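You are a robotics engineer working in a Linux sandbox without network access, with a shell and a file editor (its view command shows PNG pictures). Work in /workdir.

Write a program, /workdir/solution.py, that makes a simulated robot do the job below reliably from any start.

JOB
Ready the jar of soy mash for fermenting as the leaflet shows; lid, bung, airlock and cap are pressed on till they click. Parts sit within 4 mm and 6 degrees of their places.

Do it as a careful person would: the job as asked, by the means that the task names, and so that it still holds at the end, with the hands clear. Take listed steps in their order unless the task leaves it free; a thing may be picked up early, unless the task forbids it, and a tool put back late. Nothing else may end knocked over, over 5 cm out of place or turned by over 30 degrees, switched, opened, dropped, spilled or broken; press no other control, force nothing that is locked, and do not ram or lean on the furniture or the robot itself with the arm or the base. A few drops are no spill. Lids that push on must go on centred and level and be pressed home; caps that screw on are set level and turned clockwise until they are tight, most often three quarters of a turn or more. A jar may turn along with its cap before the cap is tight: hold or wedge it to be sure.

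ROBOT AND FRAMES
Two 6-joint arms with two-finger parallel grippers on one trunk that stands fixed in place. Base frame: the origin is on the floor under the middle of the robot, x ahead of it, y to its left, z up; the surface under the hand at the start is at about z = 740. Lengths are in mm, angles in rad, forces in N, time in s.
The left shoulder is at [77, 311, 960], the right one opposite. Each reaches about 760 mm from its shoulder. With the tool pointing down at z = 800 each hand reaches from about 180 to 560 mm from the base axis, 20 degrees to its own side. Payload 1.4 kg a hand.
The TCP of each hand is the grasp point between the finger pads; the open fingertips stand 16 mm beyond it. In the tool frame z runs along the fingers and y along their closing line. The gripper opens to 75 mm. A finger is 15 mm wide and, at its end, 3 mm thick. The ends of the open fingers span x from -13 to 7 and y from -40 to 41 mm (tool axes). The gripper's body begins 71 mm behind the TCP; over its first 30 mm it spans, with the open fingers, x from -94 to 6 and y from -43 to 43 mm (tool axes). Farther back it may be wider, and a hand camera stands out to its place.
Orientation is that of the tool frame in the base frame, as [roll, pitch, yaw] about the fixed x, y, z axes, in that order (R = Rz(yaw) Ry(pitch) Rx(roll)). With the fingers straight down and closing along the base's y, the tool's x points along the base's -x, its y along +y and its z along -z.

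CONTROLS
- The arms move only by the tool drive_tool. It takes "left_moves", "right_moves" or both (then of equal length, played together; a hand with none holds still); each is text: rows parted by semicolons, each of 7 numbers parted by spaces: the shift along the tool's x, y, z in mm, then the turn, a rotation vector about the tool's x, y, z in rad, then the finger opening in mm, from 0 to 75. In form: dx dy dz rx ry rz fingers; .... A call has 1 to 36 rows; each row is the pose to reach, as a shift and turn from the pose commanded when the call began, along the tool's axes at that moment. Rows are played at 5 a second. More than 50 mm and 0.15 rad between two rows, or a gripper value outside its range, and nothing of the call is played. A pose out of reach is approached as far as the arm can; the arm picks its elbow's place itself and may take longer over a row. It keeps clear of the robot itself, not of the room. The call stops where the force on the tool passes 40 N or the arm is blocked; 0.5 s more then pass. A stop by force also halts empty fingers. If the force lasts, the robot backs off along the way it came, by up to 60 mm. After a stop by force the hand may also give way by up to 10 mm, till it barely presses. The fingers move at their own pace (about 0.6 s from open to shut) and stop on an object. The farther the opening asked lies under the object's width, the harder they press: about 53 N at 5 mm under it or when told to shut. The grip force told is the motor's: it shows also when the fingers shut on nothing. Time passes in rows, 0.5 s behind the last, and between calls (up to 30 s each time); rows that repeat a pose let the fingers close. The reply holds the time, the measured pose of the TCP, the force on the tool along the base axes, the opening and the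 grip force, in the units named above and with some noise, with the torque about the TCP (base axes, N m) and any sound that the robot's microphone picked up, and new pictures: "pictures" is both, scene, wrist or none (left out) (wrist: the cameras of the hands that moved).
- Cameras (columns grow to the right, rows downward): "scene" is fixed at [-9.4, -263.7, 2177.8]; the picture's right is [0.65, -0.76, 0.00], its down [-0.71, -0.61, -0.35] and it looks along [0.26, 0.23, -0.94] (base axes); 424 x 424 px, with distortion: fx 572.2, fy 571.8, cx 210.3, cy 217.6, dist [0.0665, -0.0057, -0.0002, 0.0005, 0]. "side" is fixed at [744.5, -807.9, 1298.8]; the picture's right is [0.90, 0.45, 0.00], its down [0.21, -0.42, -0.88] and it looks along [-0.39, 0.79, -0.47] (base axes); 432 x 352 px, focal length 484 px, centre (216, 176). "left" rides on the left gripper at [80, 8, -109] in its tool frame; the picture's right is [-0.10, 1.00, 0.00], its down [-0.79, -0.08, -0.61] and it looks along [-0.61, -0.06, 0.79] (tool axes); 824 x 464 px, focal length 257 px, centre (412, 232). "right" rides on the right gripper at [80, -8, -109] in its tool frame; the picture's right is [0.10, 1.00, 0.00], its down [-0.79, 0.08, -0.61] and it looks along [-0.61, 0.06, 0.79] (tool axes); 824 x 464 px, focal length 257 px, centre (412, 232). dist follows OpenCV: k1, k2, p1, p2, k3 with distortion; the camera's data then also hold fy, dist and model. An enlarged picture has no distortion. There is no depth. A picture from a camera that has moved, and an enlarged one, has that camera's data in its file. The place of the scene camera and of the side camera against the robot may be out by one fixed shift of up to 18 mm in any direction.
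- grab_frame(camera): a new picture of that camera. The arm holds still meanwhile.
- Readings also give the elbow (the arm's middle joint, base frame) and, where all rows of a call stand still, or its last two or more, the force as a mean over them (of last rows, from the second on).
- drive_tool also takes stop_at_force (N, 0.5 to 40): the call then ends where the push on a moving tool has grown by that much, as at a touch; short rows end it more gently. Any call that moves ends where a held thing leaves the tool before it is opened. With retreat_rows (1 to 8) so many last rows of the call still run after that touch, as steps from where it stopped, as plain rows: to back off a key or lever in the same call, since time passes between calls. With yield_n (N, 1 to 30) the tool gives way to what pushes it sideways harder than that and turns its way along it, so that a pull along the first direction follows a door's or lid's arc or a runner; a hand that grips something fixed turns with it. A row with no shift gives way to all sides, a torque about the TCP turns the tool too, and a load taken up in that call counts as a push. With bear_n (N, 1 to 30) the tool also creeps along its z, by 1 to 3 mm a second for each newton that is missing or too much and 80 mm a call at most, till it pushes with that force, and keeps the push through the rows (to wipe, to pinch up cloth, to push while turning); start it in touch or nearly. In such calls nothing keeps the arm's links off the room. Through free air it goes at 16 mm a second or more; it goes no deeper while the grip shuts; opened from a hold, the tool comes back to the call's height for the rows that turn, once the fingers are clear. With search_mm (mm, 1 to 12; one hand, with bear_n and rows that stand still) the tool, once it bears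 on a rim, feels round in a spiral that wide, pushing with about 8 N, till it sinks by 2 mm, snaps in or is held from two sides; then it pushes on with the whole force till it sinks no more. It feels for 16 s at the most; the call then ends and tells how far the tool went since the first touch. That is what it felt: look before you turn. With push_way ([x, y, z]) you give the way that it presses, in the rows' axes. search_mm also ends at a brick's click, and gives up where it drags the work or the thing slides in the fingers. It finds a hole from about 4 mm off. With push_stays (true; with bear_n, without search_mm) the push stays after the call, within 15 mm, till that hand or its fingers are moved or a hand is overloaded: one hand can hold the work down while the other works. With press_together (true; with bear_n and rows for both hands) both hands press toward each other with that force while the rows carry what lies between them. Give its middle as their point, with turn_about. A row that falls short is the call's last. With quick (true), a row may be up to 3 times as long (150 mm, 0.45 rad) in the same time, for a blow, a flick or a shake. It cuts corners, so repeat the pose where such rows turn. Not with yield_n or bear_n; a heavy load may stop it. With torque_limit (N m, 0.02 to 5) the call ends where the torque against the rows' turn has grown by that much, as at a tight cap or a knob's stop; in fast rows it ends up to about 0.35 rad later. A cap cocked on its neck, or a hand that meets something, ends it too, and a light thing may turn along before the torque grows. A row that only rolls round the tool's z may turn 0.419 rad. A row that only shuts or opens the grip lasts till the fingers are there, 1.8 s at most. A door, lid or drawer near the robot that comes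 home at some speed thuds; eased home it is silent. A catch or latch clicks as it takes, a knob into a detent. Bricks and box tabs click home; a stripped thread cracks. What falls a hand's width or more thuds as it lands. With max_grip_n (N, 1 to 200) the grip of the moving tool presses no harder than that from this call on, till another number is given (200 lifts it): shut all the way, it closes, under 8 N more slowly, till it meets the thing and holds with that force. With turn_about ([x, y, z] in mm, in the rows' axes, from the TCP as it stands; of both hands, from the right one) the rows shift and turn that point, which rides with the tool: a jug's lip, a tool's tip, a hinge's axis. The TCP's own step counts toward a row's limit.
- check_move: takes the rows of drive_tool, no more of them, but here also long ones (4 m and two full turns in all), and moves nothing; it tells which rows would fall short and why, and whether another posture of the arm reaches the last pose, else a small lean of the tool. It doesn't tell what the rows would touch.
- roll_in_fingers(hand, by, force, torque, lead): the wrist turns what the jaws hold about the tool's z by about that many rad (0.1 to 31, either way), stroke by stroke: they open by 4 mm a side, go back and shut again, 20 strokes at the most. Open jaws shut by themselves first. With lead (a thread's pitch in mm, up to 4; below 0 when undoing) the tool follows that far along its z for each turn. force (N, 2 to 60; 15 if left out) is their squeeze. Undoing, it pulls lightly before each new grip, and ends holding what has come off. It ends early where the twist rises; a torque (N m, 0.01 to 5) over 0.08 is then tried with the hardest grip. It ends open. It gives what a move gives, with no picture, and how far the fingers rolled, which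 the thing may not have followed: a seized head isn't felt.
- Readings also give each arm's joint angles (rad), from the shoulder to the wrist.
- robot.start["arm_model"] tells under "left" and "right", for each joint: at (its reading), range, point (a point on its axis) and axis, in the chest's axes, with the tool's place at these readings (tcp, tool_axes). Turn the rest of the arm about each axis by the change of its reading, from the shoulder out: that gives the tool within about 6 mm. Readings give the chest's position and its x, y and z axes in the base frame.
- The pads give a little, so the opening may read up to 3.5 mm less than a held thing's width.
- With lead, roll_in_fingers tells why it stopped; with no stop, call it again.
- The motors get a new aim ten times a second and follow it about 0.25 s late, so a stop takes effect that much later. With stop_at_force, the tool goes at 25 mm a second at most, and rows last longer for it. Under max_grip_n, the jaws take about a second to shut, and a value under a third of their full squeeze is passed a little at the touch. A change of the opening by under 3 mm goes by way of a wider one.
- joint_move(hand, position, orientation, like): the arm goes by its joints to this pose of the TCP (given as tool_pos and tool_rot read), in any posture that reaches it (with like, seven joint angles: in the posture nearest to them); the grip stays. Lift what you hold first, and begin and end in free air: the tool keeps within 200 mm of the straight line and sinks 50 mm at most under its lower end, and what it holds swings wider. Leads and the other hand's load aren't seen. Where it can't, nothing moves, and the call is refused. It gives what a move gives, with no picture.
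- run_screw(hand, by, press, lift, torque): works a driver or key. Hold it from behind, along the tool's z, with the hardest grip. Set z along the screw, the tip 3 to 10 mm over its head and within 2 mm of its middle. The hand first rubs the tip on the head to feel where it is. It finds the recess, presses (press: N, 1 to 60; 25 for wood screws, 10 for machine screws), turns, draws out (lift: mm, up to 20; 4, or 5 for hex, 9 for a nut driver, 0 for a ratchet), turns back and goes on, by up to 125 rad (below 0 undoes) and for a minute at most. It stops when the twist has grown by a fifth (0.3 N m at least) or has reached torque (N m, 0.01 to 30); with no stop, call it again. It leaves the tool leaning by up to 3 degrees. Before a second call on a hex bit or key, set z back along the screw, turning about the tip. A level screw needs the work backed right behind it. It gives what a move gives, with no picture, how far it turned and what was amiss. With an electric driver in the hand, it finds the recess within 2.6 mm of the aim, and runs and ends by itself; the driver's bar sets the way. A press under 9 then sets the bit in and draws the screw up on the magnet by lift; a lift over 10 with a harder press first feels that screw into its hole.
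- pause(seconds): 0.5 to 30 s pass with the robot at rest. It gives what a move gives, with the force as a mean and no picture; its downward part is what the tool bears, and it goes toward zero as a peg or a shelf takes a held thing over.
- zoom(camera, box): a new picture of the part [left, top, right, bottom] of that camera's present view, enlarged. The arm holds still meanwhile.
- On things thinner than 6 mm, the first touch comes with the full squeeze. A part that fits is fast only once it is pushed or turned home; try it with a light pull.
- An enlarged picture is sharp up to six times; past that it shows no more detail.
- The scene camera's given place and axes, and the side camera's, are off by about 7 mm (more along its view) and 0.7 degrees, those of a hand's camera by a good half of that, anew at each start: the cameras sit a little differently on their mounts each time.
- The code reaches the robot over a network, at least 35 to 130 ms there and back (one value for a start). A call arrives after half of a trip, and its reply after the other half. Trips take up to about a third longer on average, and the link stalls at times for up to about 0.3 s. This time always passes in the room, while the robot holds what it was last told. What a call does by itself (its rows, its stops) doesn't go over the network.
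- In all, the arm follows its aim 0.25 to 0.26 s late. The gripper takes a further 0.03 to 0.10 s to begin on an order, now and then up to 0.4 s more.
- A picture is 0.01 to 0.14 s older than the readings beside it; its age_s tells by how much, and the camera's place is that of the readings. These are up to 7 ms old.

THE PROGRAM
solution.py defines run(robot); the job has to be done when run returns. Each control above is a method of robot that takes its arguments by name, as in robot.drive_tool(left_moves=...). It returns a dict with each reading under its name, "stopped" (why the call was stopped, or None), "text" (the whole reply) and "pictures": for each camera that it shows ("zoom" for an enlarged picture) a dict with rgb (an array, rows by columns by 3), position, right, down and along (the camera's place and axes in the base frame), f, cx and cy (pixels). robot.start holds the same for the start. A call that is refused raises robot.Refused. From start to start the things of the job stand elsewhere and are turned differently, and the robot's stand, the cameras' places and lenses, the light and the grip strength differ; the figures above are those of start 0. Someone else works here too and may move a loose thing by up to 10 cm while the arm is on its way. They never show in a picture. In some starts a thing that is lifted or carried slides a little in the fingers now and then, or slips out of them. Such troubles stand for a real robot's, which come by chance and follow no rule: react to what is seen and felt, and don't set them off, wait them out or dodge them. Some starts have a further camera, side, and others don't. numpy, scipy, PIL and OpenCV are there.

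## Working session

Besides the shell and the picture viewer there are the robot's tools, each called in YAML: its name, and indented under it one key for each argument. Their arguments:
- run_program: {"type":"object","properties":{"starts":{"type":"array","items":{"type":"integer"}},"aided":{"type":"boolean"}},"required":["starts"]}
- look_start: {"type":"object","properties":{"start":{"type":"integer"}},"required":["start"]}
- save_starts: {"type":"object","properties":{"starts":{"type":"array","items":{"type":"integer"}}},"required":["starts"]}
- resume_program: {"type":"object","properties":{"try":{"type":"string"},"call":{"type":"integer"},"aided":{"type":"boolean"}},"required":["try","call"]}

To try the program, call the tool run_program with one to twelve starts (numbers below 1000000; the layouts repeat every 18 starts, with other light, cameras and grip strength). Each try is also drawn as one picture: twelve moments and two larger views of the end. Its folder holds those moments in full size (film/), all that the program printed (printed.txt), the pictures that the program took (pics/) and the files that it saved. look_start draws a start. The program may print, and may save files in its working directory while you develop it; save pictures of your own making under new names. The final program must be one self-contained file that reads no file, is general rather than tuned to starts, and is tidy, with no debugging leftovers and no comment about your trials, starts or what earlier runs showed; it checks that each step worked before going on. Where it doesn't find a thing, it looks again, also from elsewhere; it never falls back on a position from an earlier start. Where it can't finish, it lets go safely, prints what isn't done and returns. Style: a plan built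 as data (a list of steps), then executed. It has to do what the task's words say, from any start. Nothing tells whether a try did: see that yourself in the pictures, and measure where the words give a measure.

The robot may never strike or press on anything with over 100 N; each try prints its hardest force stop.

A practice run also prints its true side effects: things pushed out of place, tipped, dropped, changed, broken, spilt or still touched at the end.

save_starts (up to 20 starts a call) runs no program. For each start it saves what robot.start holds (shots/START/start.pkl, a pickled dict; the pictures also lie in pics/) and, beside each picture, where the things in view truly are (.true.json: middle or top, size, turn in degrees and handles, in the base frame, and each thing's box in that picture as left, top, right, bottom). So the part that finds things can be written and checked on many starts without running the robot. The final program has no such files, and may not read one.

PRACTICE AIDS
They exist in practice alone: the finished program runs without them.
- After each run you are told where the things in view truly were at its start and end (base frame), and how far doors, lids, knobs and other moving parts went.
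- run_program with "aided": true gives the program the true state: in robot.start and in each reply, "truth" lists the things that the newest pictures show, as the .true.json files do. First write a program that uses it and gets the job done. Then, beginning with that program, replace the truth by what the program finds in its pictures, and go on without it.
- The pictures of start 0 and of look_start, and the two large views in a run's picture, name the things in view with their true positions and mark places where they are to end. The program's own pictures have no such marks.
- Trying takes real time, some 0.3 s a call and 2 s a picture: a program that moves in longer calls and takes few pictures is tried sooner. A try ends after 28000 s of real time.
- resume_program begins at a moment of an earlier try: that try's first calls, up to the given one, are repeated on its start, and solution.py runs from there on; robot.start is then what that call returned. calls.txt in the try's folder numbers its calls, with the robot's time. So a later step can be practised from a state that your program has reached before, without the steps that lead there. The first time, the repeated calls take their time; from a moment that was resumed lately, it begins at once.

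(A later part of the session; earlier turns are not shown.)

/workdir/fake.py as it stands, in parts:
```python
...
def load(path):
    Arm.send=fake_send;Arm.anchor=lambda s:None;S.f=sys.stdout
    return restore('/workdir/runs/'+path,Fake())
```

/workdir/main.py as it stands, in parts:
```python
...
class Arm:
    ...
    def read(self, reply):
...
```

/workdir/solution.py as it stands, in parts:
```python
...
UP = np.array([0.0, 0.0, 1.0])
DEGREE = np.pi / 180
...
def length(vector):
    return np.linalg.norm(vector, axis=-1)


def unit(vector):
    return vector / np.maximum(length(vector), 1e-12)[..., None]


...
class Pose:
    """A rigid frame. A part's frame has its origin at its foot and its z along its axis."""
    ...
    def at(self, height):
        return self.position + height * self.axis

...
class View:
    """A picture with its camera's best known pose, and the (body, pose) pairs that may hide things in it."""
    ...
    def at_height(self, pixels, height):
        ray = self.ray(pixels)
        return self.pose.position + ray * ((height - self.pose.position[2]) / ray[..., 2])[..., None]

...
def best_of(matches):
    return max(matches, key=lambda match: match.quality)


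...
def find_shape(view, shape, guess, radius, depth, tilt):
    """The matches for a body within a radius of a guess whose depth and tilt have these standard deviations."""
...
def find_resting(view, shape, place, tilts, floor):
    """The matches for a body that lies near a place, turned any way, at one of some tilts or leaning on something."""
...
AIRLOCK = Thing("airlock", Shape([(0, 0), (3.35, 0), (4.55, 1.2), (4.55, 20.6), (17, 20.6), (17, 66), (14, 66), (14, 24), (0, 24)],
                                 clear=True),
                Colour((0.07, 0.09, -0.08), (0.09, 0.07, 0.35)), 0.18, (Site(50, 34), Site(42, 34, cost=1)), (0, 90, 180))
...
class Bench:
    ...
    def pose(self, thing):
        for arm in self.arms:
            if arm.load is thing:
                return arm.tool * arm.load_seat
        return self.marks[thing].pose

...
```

```bash
cd /workdir && cmp solution.py old/main_083.py && cat > /tmp/d.py <<'EOF'
import json
from ld import *
np.set_printoptions(precision=1,suppress=True)
for n,px in (373,(319,165)),(417,(323,170)):
    j=json.load(open('runs/084_start280/pics/%d_zoom.json'%n))
    v=View.__new__(View);v.rgb=cv2.imread('runs/084_start280/pics/%d_zoom.png'%n)[...,::-1].copy();v.size=np.array(v.rgb.shape[1::-1]);v.focal=j['f'];v.centre=np.array([j['cx'],j['cy']])-.5
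    v.pose=Pose(j['position'],np.array([j['right'],j['down'],j['along']]).T);v.screens=[]
    p=v.size-np.array(px)*824/618
    g=Pose(v.at_height(p,790)-40*UP);g=Pose(v.pose.position+unit(g.at(40)-v.pose.position)*length(np.array([461,-325,790])-v.pose.position)-40*UP)
    m=best_of(find_shape(v,AIRLOCK.shape,g,25,10,0.07));print(n,'upright',round(m.quality,2),m.pose.position,round(m.pose.tilt/DEGREE))
    for M in sorted(find_resting(v,AIRLOCK.shape,m.pose.at(AIRLOCK.shape.bulk),AIRLOCK.rests,m.pose.position[2]),key=lambda M:-M.quality)[:7]:
        print('   ',round(M.quality,2),M.pose.at(40)-m.pose.at(40),round(M.pose.tilt/DEGREE))
EOF
OMP_NUM_THREADS=1 PYTHONPATH=$PYTHONPATH:/workdir timeout 200 python3 /tmp/d.py; awk '/=== STEP 6/,/comes_loose/' runs/083_start262/trace.txt | cut -c1-170 | head
```

```text
373 upright 0.86 [ 467.8 -318.4  743. ] 2
    0.85 [ 0.  0. -0.] 2
    0.66 [ 0.5 -0.   6.4] 178
    0.66 [ 0.5 -0.   6.4] 178
    0.66 [ 0.4 -0.   6.4] 178
    0.65 [ 0.4 -0.   6.4] 178
    0.54 [-3.  -0.7  4.5] 23
    0.54 [-0.5 -0.  -0.3] 9
417 upright 0.82 [ 478.8 -342.7  741.7] 2
    0.82 [ 0. -0. -0.] 2
    0.82 [ 0. -0. -0.] 2
    0.82 [ 0. -0. -0.] 2
    0.67 [ 0.3 -0.2  6.6] 177
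    0.63 [ 2.6 -1.7  4.3] 175
    0.63 [ 2.7 -1.8  4.2] 175
    0.6 [ 2.4 -1.6  4.6] 174
[283 524] === STEP 6 airlock real 554 cpu 66
[283 524] plan airlock right final c0.9 h50 ph42 [ 460. -332.  808.] az0 p42 -> [519.  13. 938.] az36 p42
[287 540] look L060 r airlock q0.86 d[ 0.1 -0.  -0. ]; gh post q0.74; ow post q0.78
[287 540]        airlock vsTruth [ 5.3 -7.1 -0.5] tilt 0.2/0.0
[294 553] settle n=5 [0.  0.2 0.8 0.2 0.1 0.1]
[295 554] fingers 0 -> 32.8 ff58.1 tool [ 460.1 -331.2  807. ] F [-0.1 -1.1  0.7]
[296 556] comes_loose True [-1.3 -0.1 16.3]
```

run_program:
  starts: [285,286,287,288,289,290,291,293,296,298,301,306]

```text
start 285: the program ran to its end; ended at 994 s after 505 calls; force stops 0; side effects: none; picture: runs/085_start285/film.png
truly, at the start (base frame, mm): mash jar middle [542.0, -9.0, 800.0], turned -100.0 degrees; pressing plate middle [613.0, 309.0, 769.0], turned 119.0 degrees; stoneware weight middle [423.0, 335.0, 758.0], turned -90.0 degrees; stoneware weight middle [423.0, 245.0, 758.0], turned -90.0 degrees; sealing ring middle [518.0, 165.0, 754.0], turned -90.0 degrees; airlock float middle [579.0, -422.0, 754.0], turned 174.0 degrees; dial thermometer middle [245.0, -195.0, 774.0], turned -128.0 degrees; jar lid middle [628.0, -306.0, 761.0], turned 94.0 degrees; bored bung middle [534.0, -424.0, 751.0], turned -96.0 degrees; airlock middle [337.0, -357.0, 773.0], turned -31.0 degrees; airlock cap middle [559.0, -134.0, 757.0], turned -95.0 degrees; airlock board middle [499.0, -245.0, 765.0], turned -90.0 degrees; weight board middle [483.0, 240.0, 745.0], turned -90.0 degrees
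truly, at the end (base frame, mm): mash jar middle [482.0, -6.0, 800.0], turned -99.0 degrees; pressing plate middle [486.0, 12.0, 829.0], turned 103.0 degrees; stoneware weight middle [486.0, 11.0, 835.0], turned -132.0 degrees; stoneware weight middle [486.0, 12.0, 819.0], turned -112.0 degrees; sealing ring middle [484.0, 10.0, 844.0], turned -101.0 degrees; airlock float middle [485.0, 10.0, 916.0], turned -140.0 degrees; dial thermometer middle [472.0, -69.0, 794.0], turned -32.0 degrees; jar lid middle [485.0, 10.0, 865.0], turned 128.0 degrees; bored bung middle [485.0, 10.0, 881.0], turned -43.0 degrees; airlock middle [485.0, 10.0, 905.0], turned 58.0 degrees; airlock cap middle [485.0, 10.0, 936.0], turned -77.0 degrees; airlock board middle [499.0, -245.0, 765.0], turned -90.0 degrees; weight board middle [483.0, 240.0, 745.0], turned -90.0 degrees
Setback: the jar is not to be seen.
The jar is ready.

start 286: the program ran to its end; ended at 877 s after 479 calls; force stops 0; side effects: none; picture: runs/085_start286/film.png
truly, at the start (base frame, mm): mash jar middle [541.0, 41.0, 800.0], turned -62.0 degrees; pressing plate middle [642.0, 390.0, 771.0], turned -174.0 degrees; stoneware weight middle [473.0, 385.0, 758.0], turned -90.0 degrees; stoneware weight middle [473.0, 295.0, 758.0], turned -90.0 degrees; sealing ring middle [568.0, 215.0, 754.0], turned -90.0 degrees; airlock float middle [442.0, -263.0, 754.0], turned -46.0 degrees; dial thermometer middle [478.0, -189.0, 766.0], turned 41.0 degrees; jar lid middle [579.0, -128.0, 765.0], turned -85.0 degrees; bored bung middle [526.0, -370.0, 751.0], turned 80.0 degrees; airlock middle [389.0, -130.0, 773.0], turned -98.0 degrees; airlock cap middle [664.0, -266.0, 752.0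], turned 112.0 degrees; weight board middle [533.0, 290.0, 745.0], turned -90.0 degrees
truly, at the end (base frame, mm): mash jar middle [541.0, 41.0, 800.0], turned -62.0 degrees; pressing plate middle [533.0, 57.0, 829.0], turned 150.0 degrees; stoneware weight middle [534.0, 57.0, 819.0], turned -112.0 degrees; stoneware weight middle [533.0, 57.0, 835.0], turned -119.0 degrees; sealing ring middle [533.0, 57.0, 844.0], turned -107.0 degrees; airlock float middle [534.0, 58.0, 916.0], turned -10.0 degrees; dial thermometer middle [571.0, -14.0, 794.0], turned 158.0 degrees; jar lid middle [533.0, 56.0, 865.0], turned -71.0 degrees; bored bung middle [533.0, 56.0, 881.0], turned 173.0 degrees; airlock middle [533.0, 56.0, 905.0], turned -87.0 degrees; airlock cap middle [533.0, 57.0, 936.0], turned 151.0 degrees; weight board middle [533.0, 290.0, 745.0], turned -90.0 degrees; airlock board middle [547.0, -211.0, 765.0], turned -85.0 degrees
Setback: the first weight is not where it was.
The jar is ready.

start 287: the program ran to its end; ended at 1000 s after 525 calls; force stops 0; side effects: none; picture: runs/085_start287/film.png
truly, at the start (base frame, mm): mash jar middle [509.0, 50.0, 800.0], turned -98.0 degrees; pressing plate middle [620.0, 399.0, 763.0], turned -76.0 degrees; stoneware weight middle [423.0, 385.0, 758.0], turned -90.0 degrees; stoneware weight middle [423.0, 295.0, 758.0], turned -90.0 degrees; sealing ring middle [518.0, 215.0, 754.0], turned -90.0 degrees; airlock float middle [337.0, -194.0, 754.0], turned 86.0 degrees; dial thermometer middle [547.0, -272.0, 766.0], turned -108.0 degrees; jar lid middle [526.0, -116.0, 765.0], turned 38.0 degrees; bored bung middle [347.0, -315.0, 751.0], turned 135.0 degrees; airlock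 middle [554.0, -405.0, 773.0], turned 107.0 degrees; airlock cap middle [451.0, -321.0, 757.0], turned -138.0 degrees; weight board middle [483.0, 290.0, 745.0], turned -90.0 degrees; airlock board middle [483.0, -210.0, 765.0], turned -90.0 degrees
truly, at the end (base frame, mm): mash jar middle [509.0, 50.0, 800.0], turned -98.0 degrees; pressing plate middle [511.0, 67.0, 829.0], turned -109.0 degrees; stoneware weight middle [511.0, 67.0, 819.0], turned -127.0 degrees; stoneware weight middle [511.0, 68.0, 835.0], turned 177.0 degrees; sealing ring middle [512.0, 67.0, 844.0], turned -108.0 degrees; airlock float middle [513.0, 66.0, 916.0], turned 70.0 degrees; dial thermometer middle [500.0, -13.0, 794.0], turned 155.0 degrees; jar lid middle [512.0, 66.0, 865.0], turned 57.0 degrees; bored bung middle [512.0, 66.0, 881.0], turned -162.0 degrees; airlock middle [512.0, 66.0, 905.0], turned 142.0 degrees; airlock cap middle [512.0, 66.0, 936.0], turned -94.0 degrees; weight board middle [483.0, 290.0, 745.0], turned -90.0 degrees; airlock board middle [483.0, -210.0, 765.0], turned -90.0 degrees
Setback: the left arm did not get there (stopped in row 13 (left hand): the held thing left the tool; the commanded pose is now the measured one).
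The jar is ready.

start 288: the program ran to its end; ended at 1064 s after 530 calls; force stops 0; side effects: none; picture: runs/085_start288/film.png
truly, at the start (base frame, mm): mash jar middle [522.0, 8.0, 800.0], turned 4.0 degrees; pressing plate middle [556.0, 442.0, 773.0], turned -173.0 degrees; stoneware weight middle [421.0, 416.0, 758.0], turned -91.0 degrees; stoneware weight middle [560.0, 283.0, 758.0], turned 146.0 degrees; sealing ring middle [487.0, 173.0, 753.0], turned 4.0 degrees; airlock float middle [476.0, -343.0, 764.0], turned 13.0 degrees; dial thermometer middle [482.0, -261.0, 766.0], turned -126.0 degrees; jar lid middle [521.0, -130.0, 765.0], turned -90.0 degrees; bored bung middle [338.0, -178.0, 751.0], turned 48.0 degrees; airlock middle [614.0, -285.0, 773.0], turned -167.0 degrees; airlock cap middle [393.0, -260.0, 757.0], turned 87.0 degrees; weight board middle [480.0, 321.0, 745.0], turned -91.0 degrees; airlock board middle [483.0, -210.0, 765.0], turned -90.0 degrees
truly, at the end (base frame, mm): mash jar middle [521.0, 7.0, 800.0], turned 4.0 degrees; pressing plate middle [503.0, 7.0, 829.0], turned 134.0 degrees; stoneware weight middle [504.0, 7.0, 835.0], turned -128.0 degrees; stoneware weight middle [504.0, 7.0, 819.0], turned 87.0 degrees; sealing ring middle [504.0, 5.0, 844.0], turned 5.0 degrees; airlock float middle [504.0, 6.0, 916.0], turned 61.0 degrees; dial thermometer middle [583.0, 11.0, 794.0], turned 3.0 degrees; jar lid middle [504.0, 6.0, 865.0], turned -74.0 degrees; bored bung middle [504.0, 6.0, 881.0], turned 43.0 degrees; airlock middle [504.0, 6.0, 905.0], turned -131.0 degrees; airlock cap middle [505.0, 6.0, 936.0], turned 137.0 degrees; weight board middle [480.0, 321.0, 745.0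], turned -91.0 degrees; airlock board middle [483.0, -210.0, 765.0], turned -90.0 degrees
Setback: the left arm did not get there (stopped in row 7 (left hand): the held thing left the tool; the commanded pose is now the measured one).
The jar is ready.

start 289: the program ran to its end; ended at 961 s after 500 calls; force stops 0; side effects: none; picture: runs/085_start289/film.png
truly, at the start (base frame, mm): mash jar middle [538.0, -53.0, 800.0], turned -87.0 degrees; pressing plate middle [646.0, 280.0, 771.0], turned -76.0 degrees; stoneware weight middle [473.0, 285.0, 758.0], turned -90.0 degrees; stoneware weight middle [473.0, 195.0, 758.0], turned -90.0 degrees; sealing ring middle [568.0, 115.0, 754.0], turned -90.0 degrees; airlock float middle [563.0, -472.0, 754.0], turned -78.0 degrees; dial thermometer middle [294.0, -205.0, 774.0], turned -134.0 degrees; jar lid middle [567.0, -228.0, 765.0], turned -89.0 degrees; bored bung middle [452.0, -266.0, 761.0], turned 169.0 degrees; airlock middle [442.0, -358.0, 783.0], turned -1.0 degrees; airlock cap middle [649.0, -425.0, 747.0], turned -134.0 degrees; airlock board middle [530.0, -308.0, 765.0], turned -89.0 degrees; gift box left front ear middle [273.0, -209.0, 581.0], turned to -0.0 degrees (shut 90.0, open 0.0); weight board middle [533.0, 190.0, 745.0], turned -90.0 degrees; gift box left side middle [273.0, -107.0, 581.0], turned to 0.0 degrees (shut 90.0, open 0.0)
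truly, at the end (base frame, mm): mash jar middle [538.0, -53.0, 800.0], turned -87.0 degrees; pressing plate middle [539.0, -36.0, 829.0], turned -112.0 degrees; stoneware weight middle [538.0, -36.0, 819.0], turned -130.0 degrees; stoneware weight middle [538.0, -36.0, 835.0], turned -126.0 degrees; sealing ring middle [538.0, -36.0, 844.0], turned -102.0 degrees; airlock float middle [536.0, -37.0, 916.0], turned -11.0 degrees; dial thermometer middle [541.0, -116.0, 794.0], turned -38.0 degrees; jar lid middle [538.0, -36.0, 865.0], turned -60.0 degrees; bored bung middle [538.0, -36.0, 881.0], turned -164.0 degrees; airlock middle [538.0, -36.0, 905.0], turned 46.0 degrees; airlock cap middle [538.0, -36.0, 936.0], turned -76.0 degrees; airlock board middle [530.0, -308.0, 765.0], turned -89.0 degrees; weight board middle [533.0, 190.0, 745.0], turned -90.0 degrees
truly, parts that move: gift box left front ear turns from 90 (shut) to 0 (open) degrees: -0 at the start, -0 to -0 on the way, -0 at the end; gift box left side turns from 90 (shut) to 0 (open) degrees: 0 at the start, 0 to 0 on the way, 0 at the end
The jar is ready.

start 290: the program ran to its end; ended at 844 s after 464 calls; force stops 0; side effects: none; picture: runs/085_start290/film.png
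truly, at the start (base frame, mm): mash jar middle [514.0, 45.0, 800.0], turned -82.0 degrees; pressing plate middle [528.0, 380.0, 773.0], turned -90.0 degrees; stoneware weight middle [423.0, 385.0, 758.0], turned -90.0 degrees; stoneware weight middle [423.0, 295.0, 758.0], turned -90.0 degrees; sealing ring middle [518.0, 215.0, 754.0], turned -90.0 degrees; airlock float middle [583.0, -372.0, 754.0], turned -101.0 degrees; dial thermometer middle [238.0, -96.0, 750.0], turned -108.0 degrees; jar lid middle [529.0, -148.0, 765.0], turned -19.0 degrees; bored bung middle [394.0, -254.0, 761.0], turned 5.0 degrees; airlock middle [574.0, -250.0, 783.0], turned 23.0 degrees; airlock cap middle [329.0, -120.0, 747.0], turned 49.0 degrees; weight board middle [483.0, 290.0, 745.0], turned -90.0 degrees; airlock board middle [483.0, -210.0, 765.0], turned -90.0 degrees
truly, at the end (base frame, mm): mash jar middle [514.0, 45.0, 800.0], turned -82.0 degrees; pressing plate middle [511.0, 61.0, 829.0], turned -119.0 degrees; stoneware weight middle [511.0, 61.0, 835.0], turned -127.0 degrees; stoneware weight middle [510.0, 61.0, 819.0], turned -120.0 degrees; sealing ring middle [512.0, 61.0, 844.0], turned -103.0 degrees; airlock float middle [511.0, 61.0, 916.0], turned -53.0 degrees; dial thermometer middle [523.0, -18.0, 794.0], turned -6.0 degrees; jar lid middle [512.0, 61.0, 865.0], turned 4.0 degrees; bored bung middle [512.0, 61.0, 881.0], turned 30.0 degrees; airlock middle [512.0, 61.0, 905.0], turned 59.0 degrees; airlock cap middle [512.0, 61.0, 936.0], turned 46.0 degrees; weight board middle [483.0, 290.0, 745.0], turned -90.0 degrees; airlock board middle [483.0, -210.0, 765.0], turned -90.0 degrees
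The jar is ready.

start 291: the program ran to its end; ended at 978 s after 488 calls; force stops 0; side effects: none; picture: runs/085_start291/film.png
truly, at the start (base frame, mm): mash jar middle [554.0, 52.0, 800.0], turned -83.0 degrees; pressing plate middle [676.0, 345.0, 763.0], turned 27.0 degrees; stoneware weight middle [473.0, 385.0, 758.0], turned -90.0 degrees; stoneware weight middle [473.0, 295.0, 758.0], turned -90.0 degrees; sealing ring middle [568.0, 215.0, 754.0], turned -90.0 degrees; airlock float middle [464.0, -41.0, 754.0], turned 8.0 degrees; dial thermometer middle [623.0, -342.0, 766.0], turned 174.0 degrees; jar lid middle [614.0, -125.0, 765.0], turned 91.0 degrees; bored bung middle [460.0, -213.0, 761.0], turned -100.0 degrees; airlock middle [399.0, -134.0, 773.0], turned 116.0 degrees; airlock cap middle [396.0, -312.0, 747.0], turned 179.0 degrees; airlock board middle [533.0, -210.0, 765.0], turned -90.0 degrees; weight board middle [533.0, 290.0, 745.0], turned -90.0 degrees
truly, at the end (base frame, mm): mash jar middle [554.0, 52.0, 800.0], turned -83.0 degrees; pressing plate middle [550.0, 70.0, 829.0], turned 2.0 degrees; stoneware weight middle [551.0, 70.0, 819.0], turned -126.0 degrees; stoneware weight middle [550.0, 71.0, 835.0], turned -111.0 degrees; sealing ring middle [553.0, 68.0, 844.0], turned -113.0 degrees; airlock float middle [552.0, 69.0, 916.0], turned 34.0 degrees; dial thermometer middle [562.0, -10.0, 794.0], turned 176.0 degrees; jar lid middle [552.0, 69.0, 865.0], turned 107.0 degrees; bored bung middle [552.0, 69.0, 881.0], turned -72.0 degrees; airlock middle [552.0, 69.0, 905.0], turned 130.0 degrees; airlock cap middle [552.0, 69.0, 936.0], turned -140.0 degrees; weight board middle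 [533.0, 290.0, 745.0], turned -90.0 degrees; airlock board middle [533.0, -210.0, 765.0], turned -90.0 degrees
The jar is ready.

start 293: the program ran to its end; ended at 1301 s after 780 calls; force stops 0; side effects: none; picture: runs/085_start293/film.png
truly, at the start (base frame, mm): mash jar middle [519.0, -7.0, 800.0], turned 28.0 degrees; pressing plate middle [598.0, 301.0, 770.0], turned -112.0 degrees; stoneware weight middle [423.0, 335.0, 758.0], turned -90.0 degrees; stoneware weight middle [423.0, 245.0, 758.0], turned -90.0 degrees; sealing ring middle [518.0, 165.0, 754.0], turned -90.0 degrees; airlock float middle [477.0, -449.0, 754.0], turned -132.0 degrees; dial thermometer middle [653.0, -374.0, 750.0], turned -21.0 degrees; jar lid middle [507.0, -179.0, 765.0], turned -94.0 degrees; bored bung middle [562.0, -357.0, 751.0], turned -67.0 degrees; airlock middle [437.0, -389.0, 783.0], turned 101.0 degrees; airlock cap middle [338.0, -260.0, 747.0], turned 27.0 degrees; weight board middle [483.0, 240.0, 745.0], turned -90.0 degrees; airlock board middle [463.0, -256.0, 765.0], turned -94.0 degrees
truly, at the end (base frame, mm): mash jar middle [518.0, -7.0, 800.0], turned 28.0 degrees; pressing plate middle [504.0, -13.0, 829.0], turned -154.0 degrees; stoneware weight middle [504.0, -13.0, 819.0], turned -128.0 degrees; stoneware weight middle [505.0, -14.0, 835.0], turned -117.0 degrees; sealing ring middle [504.0, -15.0, 844.0], turned -102.0 degrees; airlock float middle [503.0, -15.0, 916.0], turned -73.0 degrees; dial thermometer middle [573.0, 23.0, 794.0], turned 40.0 degrees; jar lid middle [504.0, -15.0, 865.0], turned -79.0 degrees; bored bung middle [504.0, -15.0, 881.0], turned -15.0 degrees; airlock middle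 [504.0, -15.0, 905.0], turned 152.0 degrees; airlock cap middle [504.0, -15.0, 936.0], turned 46.0 degrees; airlock board middle [463.0, -256.0, 765.0], turned -94.0 degrees; weight board middle [483.0, 240.0, 745.0], turned -90.0 degrees
Setback: the thermometer does not go in.
The jar is ready.

start 296: the program ran to its end; ended at 977 s after 477 calls; force stops 0; side effects: none; picture: runs/085_start296/film.png
truly, at the start (base frame, mm): mash jar middle [500.0, -132.0, 800.0], turned -172.0 degrees; pressing plate middle [615.0, 206.0, 769.0], turned 138.0 degrees; stoneware weight middle [423.0, 235.0, 758.0], turned -90.0 degrees; stoneware weight middle [423.0, 145.0, 758.0], turned -90.0 degrees; sealing ring middle [518.0, 65.0, 754.0], turned -90.0 degrees; airlock float middle [411.0, -527.0, 754.0], turned 77.0 degrees; dial thermometer middle [565.0, -258.0, 756.0], turned 144.0 degrees; jar lid middle [609.0, -389.0, 761.0], turned -171.0 degrees; bored bung middle [467.0, -532.0, 751.0], turned -174.0 degrees; airlock middle [433.0, -342.0, 783.0], turned 89.0 degrees; airlock cap middle [465.0, -464.0, 757.0], turned 85.0 degrees; weight board middle [483.0, 140.0, 745.0], turned -90.0 degrees; airlock board middle [472.0, -354.0, 765.0], turned -88.0 degrees
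truly, at the end (base frame, mm): mash jar middle [500.0, -132.0, 800.0], turned -172.0 degrees; pressing plate middle [515.0, -128.0, 829.0], turned 94.0 degrees; stoneware weight middle [516.0, -129.0, 819.0], turned -124.0 degrees; stoneware weight middle [516.0, -128.0, 835.0], turned -120.0 degrees; sealing ring middle [516.0, -130.0, 844.0], turned -97.0 degrees; airlock float middle [516.0, -130.0, 916.0], turned 128.0 degrees; dial thermometer middle [438.0, -140.0, 794.0], turned 111.0 degrees; jar lid middle [516.0, -130.0, 865.0], turned -148.0 degrees; bored bung middle [516.0, -130.0, 881.0], turned -119.0 degrees; airlock middle [516.0, -130.0, 905.0], turned 114.0 degrees; airlock cap middle [516.0, -130.0, 936.0], turned 126.0 degrees; airlock board middle [472.0, -354.0, 765.0], turned -88.0 degrees; weight board middle [483.0, 140.0, 745.0], turned -90.0 degrees
The jar is ready.

start 298: the program ran to its end; ended at 925 s after 445 calls; force stops 0; side effects: none; picture: runs/085_start298/film.png
truly, at the start (base frame, mm): mash jar middle [519.0, 40.0, 800.0], turned 64.0 degrees; pressing plate middle [611.0, 422.0, 769.0], turned 101.0 degrees; stoneware weight middle [423.0, 385.0, 758.0], turned -90.0 degrees; stoneware weight middle [423.0, 295.0, 758.0], turned -90.0 degrees; sealing ring middle [518.0, 215.0, 754.0], turned -90.0 degrees; airlock float middle [397.0, -361.0, 754.0], turned 150.0 degrees; dial thermometer middle [231.0, -136.0, 774.0], turned -81.0 degrees; jar lid middle [503.0, -126.0, 765.0], turned -87.0 degrees; bored bung middle [383.0, -116.0, 761.0], turned -173.0 degrees; airlock middle [461.0, -325.0, 783.0], turned -82.0 degrees; airlock cap middle [372.0, -287.0, 755.0], turned -20.0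 degrees; airlock board middle [469.0, -207.0, 765.0], turned -87.0 degrees; weight board middle [483.0, 290.0, 745.0], turned -90.0 degrees
truly, at the end (base frame, mm): mash jar middle [519.0, 40.0, 800.0], turned 64.0 degrees; pressing plate middle [512.0, 28.0, 829.0], turned 53.0 degrees; stoneware weight middle [512.0, 27.0, 835.0], turned -150.0 degrees; stoneware weight middle [512.0, 27.0, 819.0], turned -120.0 degrees; sealing ring middle [512.0, 25.0, 844.0], turned -105.0 degrees; airlock float middle [512.0, 25.0, 916.0], turned -170.0 degrees; dial thermometer middle [546.0, 97.0, 794.0], turned -82.0 degrees; jar lid middle [512.0, 26.0, 865.0], turned -75.0 degrees; bored bung middle [512.0, 26.0, 881.0], turned -170.0 degrees; airlock middle [512.0, 26.0, 905.0], turned -47.0 degrees; airlock cap middle [512.0, 26.0, 936.0], turned 70.0 degrees; weight board middle [483.0, 290.0, 745.0], turned -90.0 degrees; airlock board middle [469.0, -206.0, 765.0], turned -88.0 degrees
The jar is ready.

start 301: the program ran to its end; ended at 1243 s after 632 calls; force stops 0; side effects: none; picture: runs/085_start301/film.png
truly, at the start (base frame, mm): mash jar middle [542.0, 51.0, 800.0], turned -96.0 degrees; pressing plate middle [664.0, 376.0, 769.0], turned 113.0 degrees; stoneware weight middle [473.0, 385.0, 758.0], turned -90.0 degrees; stoneware weight middle [473.0, 295.0, 758.0], turned -90.0 degrees; sealing ring middle [568.0, 215.0, 754.0], turned -90.0 degrees; airlock float middle [497.0, -293.0, 764.0], turned -107.0 degrees; dial thermometer middle [457.0, -289.0, 784.0], turned 135.0 degrees; jar lid middle [553.0, -110.0, 765.0], turned -158.0 degrees; bored bung middle [566.0, -369.0, 751.0], turned -92.0 degrees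; airlock middle [610.0, -318.0, 773.0], turned 112.0 degrees; airlock cap middle [435.0, -131.0, 757.0], turned -173.0 degrees; weight board middle [533.0, 290.0, 745.0], turned -90.0 degrees; airlock board middle [501.0, -202.0, 765.0], turned -92.0 degrees
truly, at the end (base frame, mm): mash jar middle [542.0, 51.0, 800.0], turned -96.0 degrees; pressing plate middle [544.0, 68.0, 829.0], turned 78.0 degrees; stoneware weight middle [545.0, 69.0, 835.0], turned -124.0 degrees; stoneware weight middle [545.0, 68.0, 819.0], turned -117.0 degrees; sealing ring middle [544.0, 67.0, 844.0], turned -95.0 degrees; airlock float middle [542.0, 66.0, 916.0], turned -65.0 degrees; dial thermometer middle [536.0, -11.0, 794.0], turned -64.0 degrees; jar lid middle [544.0, 68.0, 865.0], turned -136.0 degrees; bored bung middle [544.0, 68.0, 881.0], turned -163.0 degrees; airlock middle [544.0, 68.0, 905.0], turned 145.0 degrees; airlock cap middle [544.0, 68.0, 936.0], turned -165.0 degrees; weight board middle [533.0, 290.0, 745.0], turned -90.0 degrees; airlock board middle [501.0, -202.0, 765.0], turned -92.0 degrees
The jar is ready.

start 306: the program ran to its end; ended at 1081 s after 586 calls; force stops 0; side effects: none; picture: runs/085_start306/film.png
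truly, at the start (base frame, mm): mash jar middle [522.0, 8.0, 800.0], turned 4.0 degrees; pressing plate middle [556.0, 442.0, 773.0], turned -173.0 degrees; stoneware weight middle [421.0, 416.0, 758.0], turned -91.0 degrees; stoneware weight middle [560.0, 283.0, 758.0], turned 146.0 degrees; sealing ring middle [487.0, 173.0, 753.0], turned 4.0 degrees; airlock float middle [476.0, -343.0, 764.0], turned 13.0 degrees; dial thermometer middle [482.0, -261.0, 766.0], turned -126.0 degrees; jar lid middle [521.0, -130.0, 765.0], turned -90.0 degrees; bored bung middle [338.0, -178.0, 751.0], turned 48.0 degrees; airlock middle [614.0, -285.0, 773.0], turned -167.0 degrees; airlock cap middle [393.0, -260.0, 757.0], turned 87.0 degrees; weight board middle [480.0, 321.0, 745.0], turned -91.0 degrees; airlock board middle [483.0, -210.0, 765.0], turned -90.0 degrees
truly, at the end (base frame, mm): mash jar middle [522.0, 8.0, 800.0], turned 4.0 degrees; pressing plate middle [505.0, 7.0, 829.0], turned 135.0 degrees; stoneware weight middle [504.0, 7.0, 835.0], turned -139.0 degrees; stoneware weight middle [506.0, 7.0, 819.0], turned 110.0 degrees; sealing ring middle [505.0, 6.0, 844.0], turned 12.0 degrees; airlock float middle [505.0, 7.0, 916.0], turned 59.0 degrees; dial thermometer middle [585.0, 12.0, 794.0], turned -9.0 degrees; jar lid middle [505.0, 7.0, 865.0], turned -76.0 degrees; bored bung middle [505.0, 7.0, 881.0], turned 52.0 degrees; airlock middle [505.0, 7.0, 905.0], turned 121.0 degrees; airlock cap middle [505.0, 6.0, 936.0], turned 141.0 degrees; weight board middle [480.0, 321.0, 745.0], turned -91.0 degrees; airlock board middle [483.0, -210.0, 765.0], turned -90.0 degrees
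Setback: the airlock is not where it was.
The jar is ready.
```

```bash
cd /workdir && python3 - <<'EOF'
import cv2,numpy as np,glob,os
def tile(f,t):
    im=cv2.resize(cv2.imread(f),(400,400));cv2.putText(im,t,(4,18),0,0.6,(0,0,255),2);return im
T=[]
for s in 285,287,288:
    F=sorted(glob.glob('runs/085_start%d/pics/*_scene.png'%s));print(s,[os.path.basename(f) for f in F],[l.strip() for l in open('runs/085_start%d/calls.txt'%s) if 'grab' in l])
    T.append(np.vstack([tile(f,'%d %s'%(s,os.path.basename(f)[:3])) for f in (F[1],F[-1])]))
cv2.imwrite('/tmp/a.png',np.hstack(T))
EOF
ls runs/085_start285/film
```

```text
285 ['000_scene.png', '008_scene.png', '082_scene.png'] ['6 14.1 s grab_frame', '65 128.3 s grab_frame']
287 ['000_scene.png', '009_scene.png', '155_scene.png'] ['7 17.4 s grab_frame', '129 248.7 s grab_frame']
288 ['000_scene.png', '008_scene.png', '103_scene.png'] ['7 12.2 s grab_frame', '85 157.0 s grab_frame']
00_0s.png
01_46s.png
02_75s.png
03_111s.png
04_163s.png
05_232s.png
06_298s.png
07_424s.png
08_593s.png
09_790s.png
10_891s.png
11_994s.png
```

View /workdir/runs/085_start301/film.png

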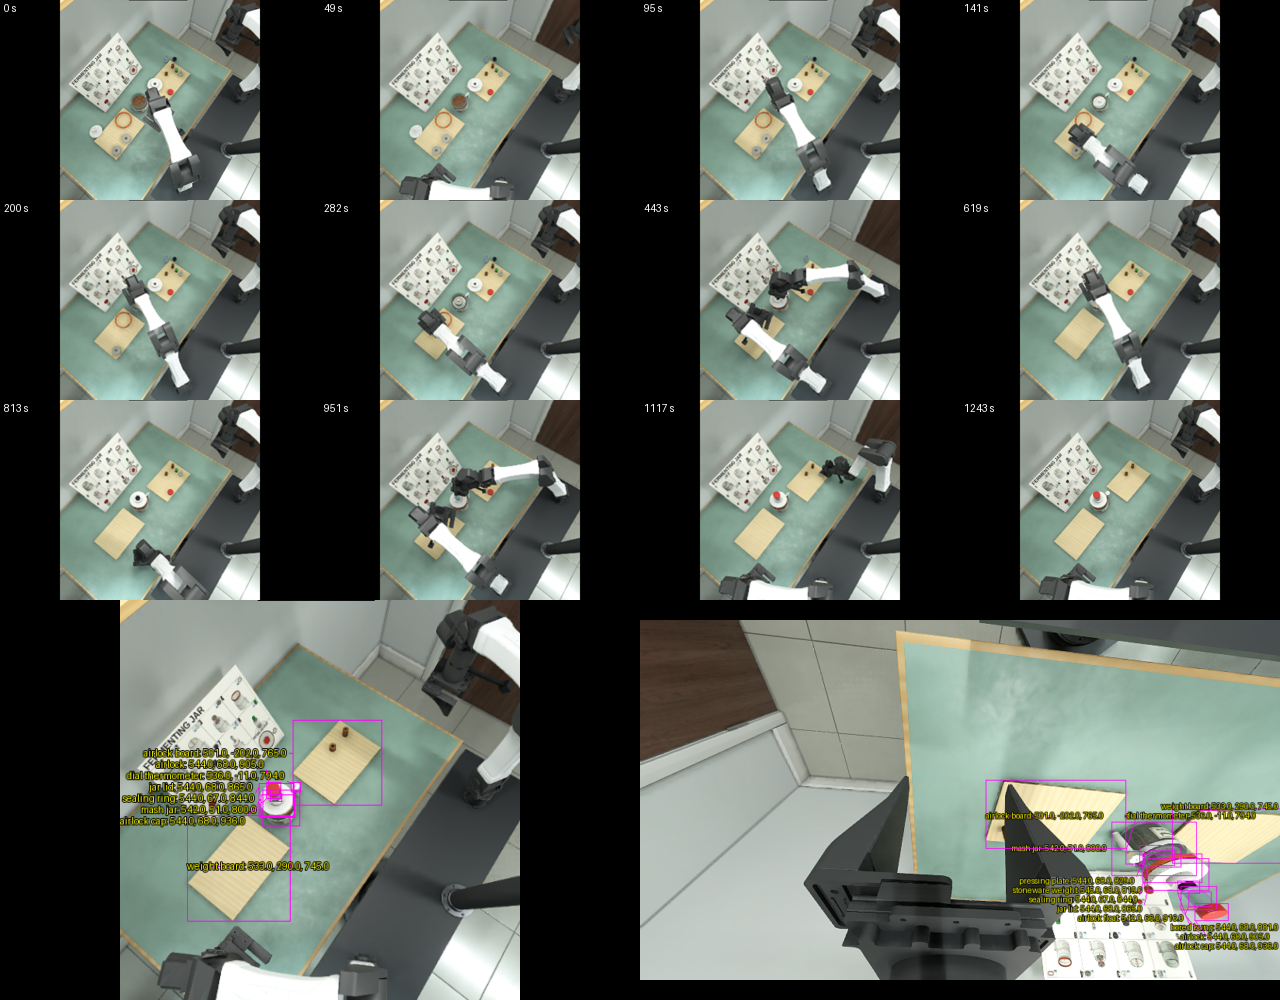

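View /tmp/a.png

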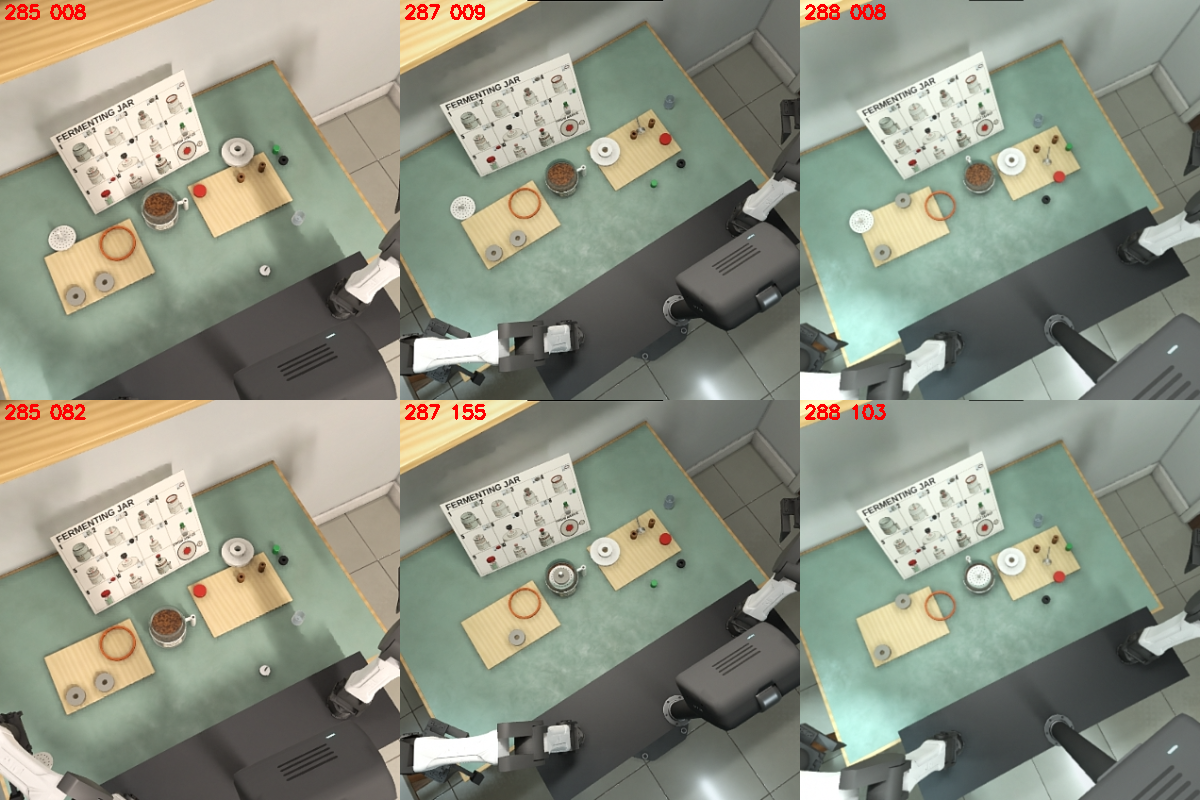

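```bash
cd /workdir && python3 - <<'EOF'
import cv2,numpy as np,glob,os
def sheet(run,t0,t1,out,cols,w=300):
    Z=sorted(glob.glob('runs/%s/pics/*_zoom.png'%run));C=[l.split() for l in open('runs/%s/calls.txt'%run) if 'zoom' in l];T=[]
    for f,c in zip(Z,C):
        if t0<float(c[1])<t1:
            im=cv2.resize(cv2.imread(f)[::-1,::-1],(w,w*9//16));cv2.putText(im,c[1],(4,18),0,0.6,(0,0,255),2);T.append(im)
    while len(T)%cols: T.append(T[0]*0)
    cv2.imwrite(out,np.vstack([np.hstack(T[i:i+cols]) for i in range(0,len(T),cols)]));print(len(Z),len(C),len(T))
sheet('085_start301',600,790,'/tmp/b.png',5,250)
EOF
```

```text
139 139 15
```

View /tmp/b.png

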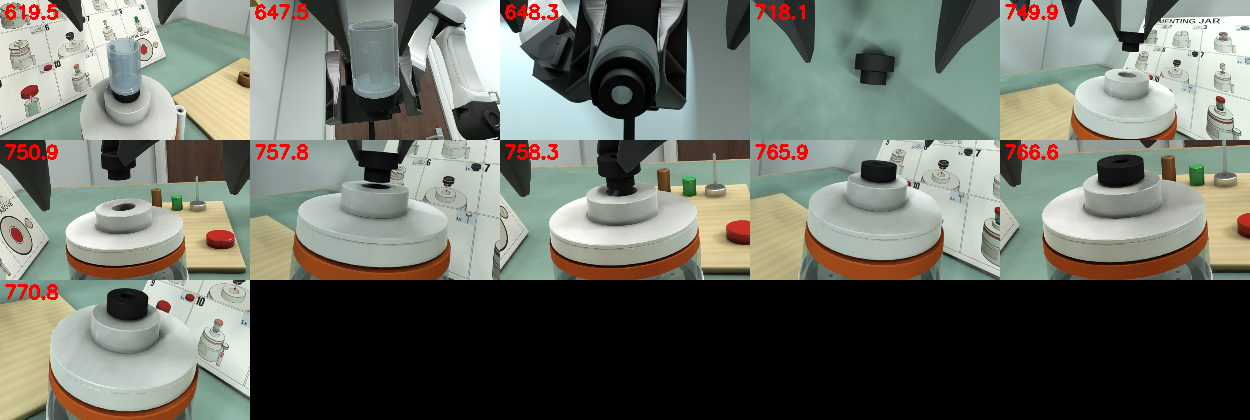

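```bash
cd /workdir && cmp solution.py runs/085_start306/solution.py && cmp solution.py main.py && echo same; grep -nEi "open\(|truth|pickle|imwrite|trial|debug|todo|start [0-9]|run [0-9]" solution.py; python3 - <<'EOF'
import ast,re
s=open('/workdir/solution.py').read();t=ast.parse(s)
names=[n.name for n in ast.walk(t) if isinstance(n,(ast.FunctionDef,ast.ClassDef))]+[x.id for n in t.body if isinstance(n,ast.Assign) for x in ast.walk(n.targets[0]) if isinstance(x,ast.Name)]
print('unused:',[n for n in set(names) if not n.startswith('__') and n!='run' and len(re.findall(r'\b%s\b'%n,s))<2])
EOF
cat runs/08[45]_*/printed.txt | cut -c1-60 | sort | uniq -c
```

```text
same
unused: []
      1 Setback: the airlock is not where it was.
      1 Setback: the fingers missed the airlock.
      1 Setback: the first weight is not where it was.
      1 Setback: the jar is not to be seen.
      1 Setback: the left arm did not get there (stopped in row 13 (
      1 Setback: the left arm did not get there (stopped in row 7 (l
      1 Setback: the lid is not where it was.
      1 Setback: the pressing plate is not where it was.
      1 Setback: the sealing ring is not where it was.
      1 Setback: the thermometer does not go in.
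     24 The jar is ready.
```

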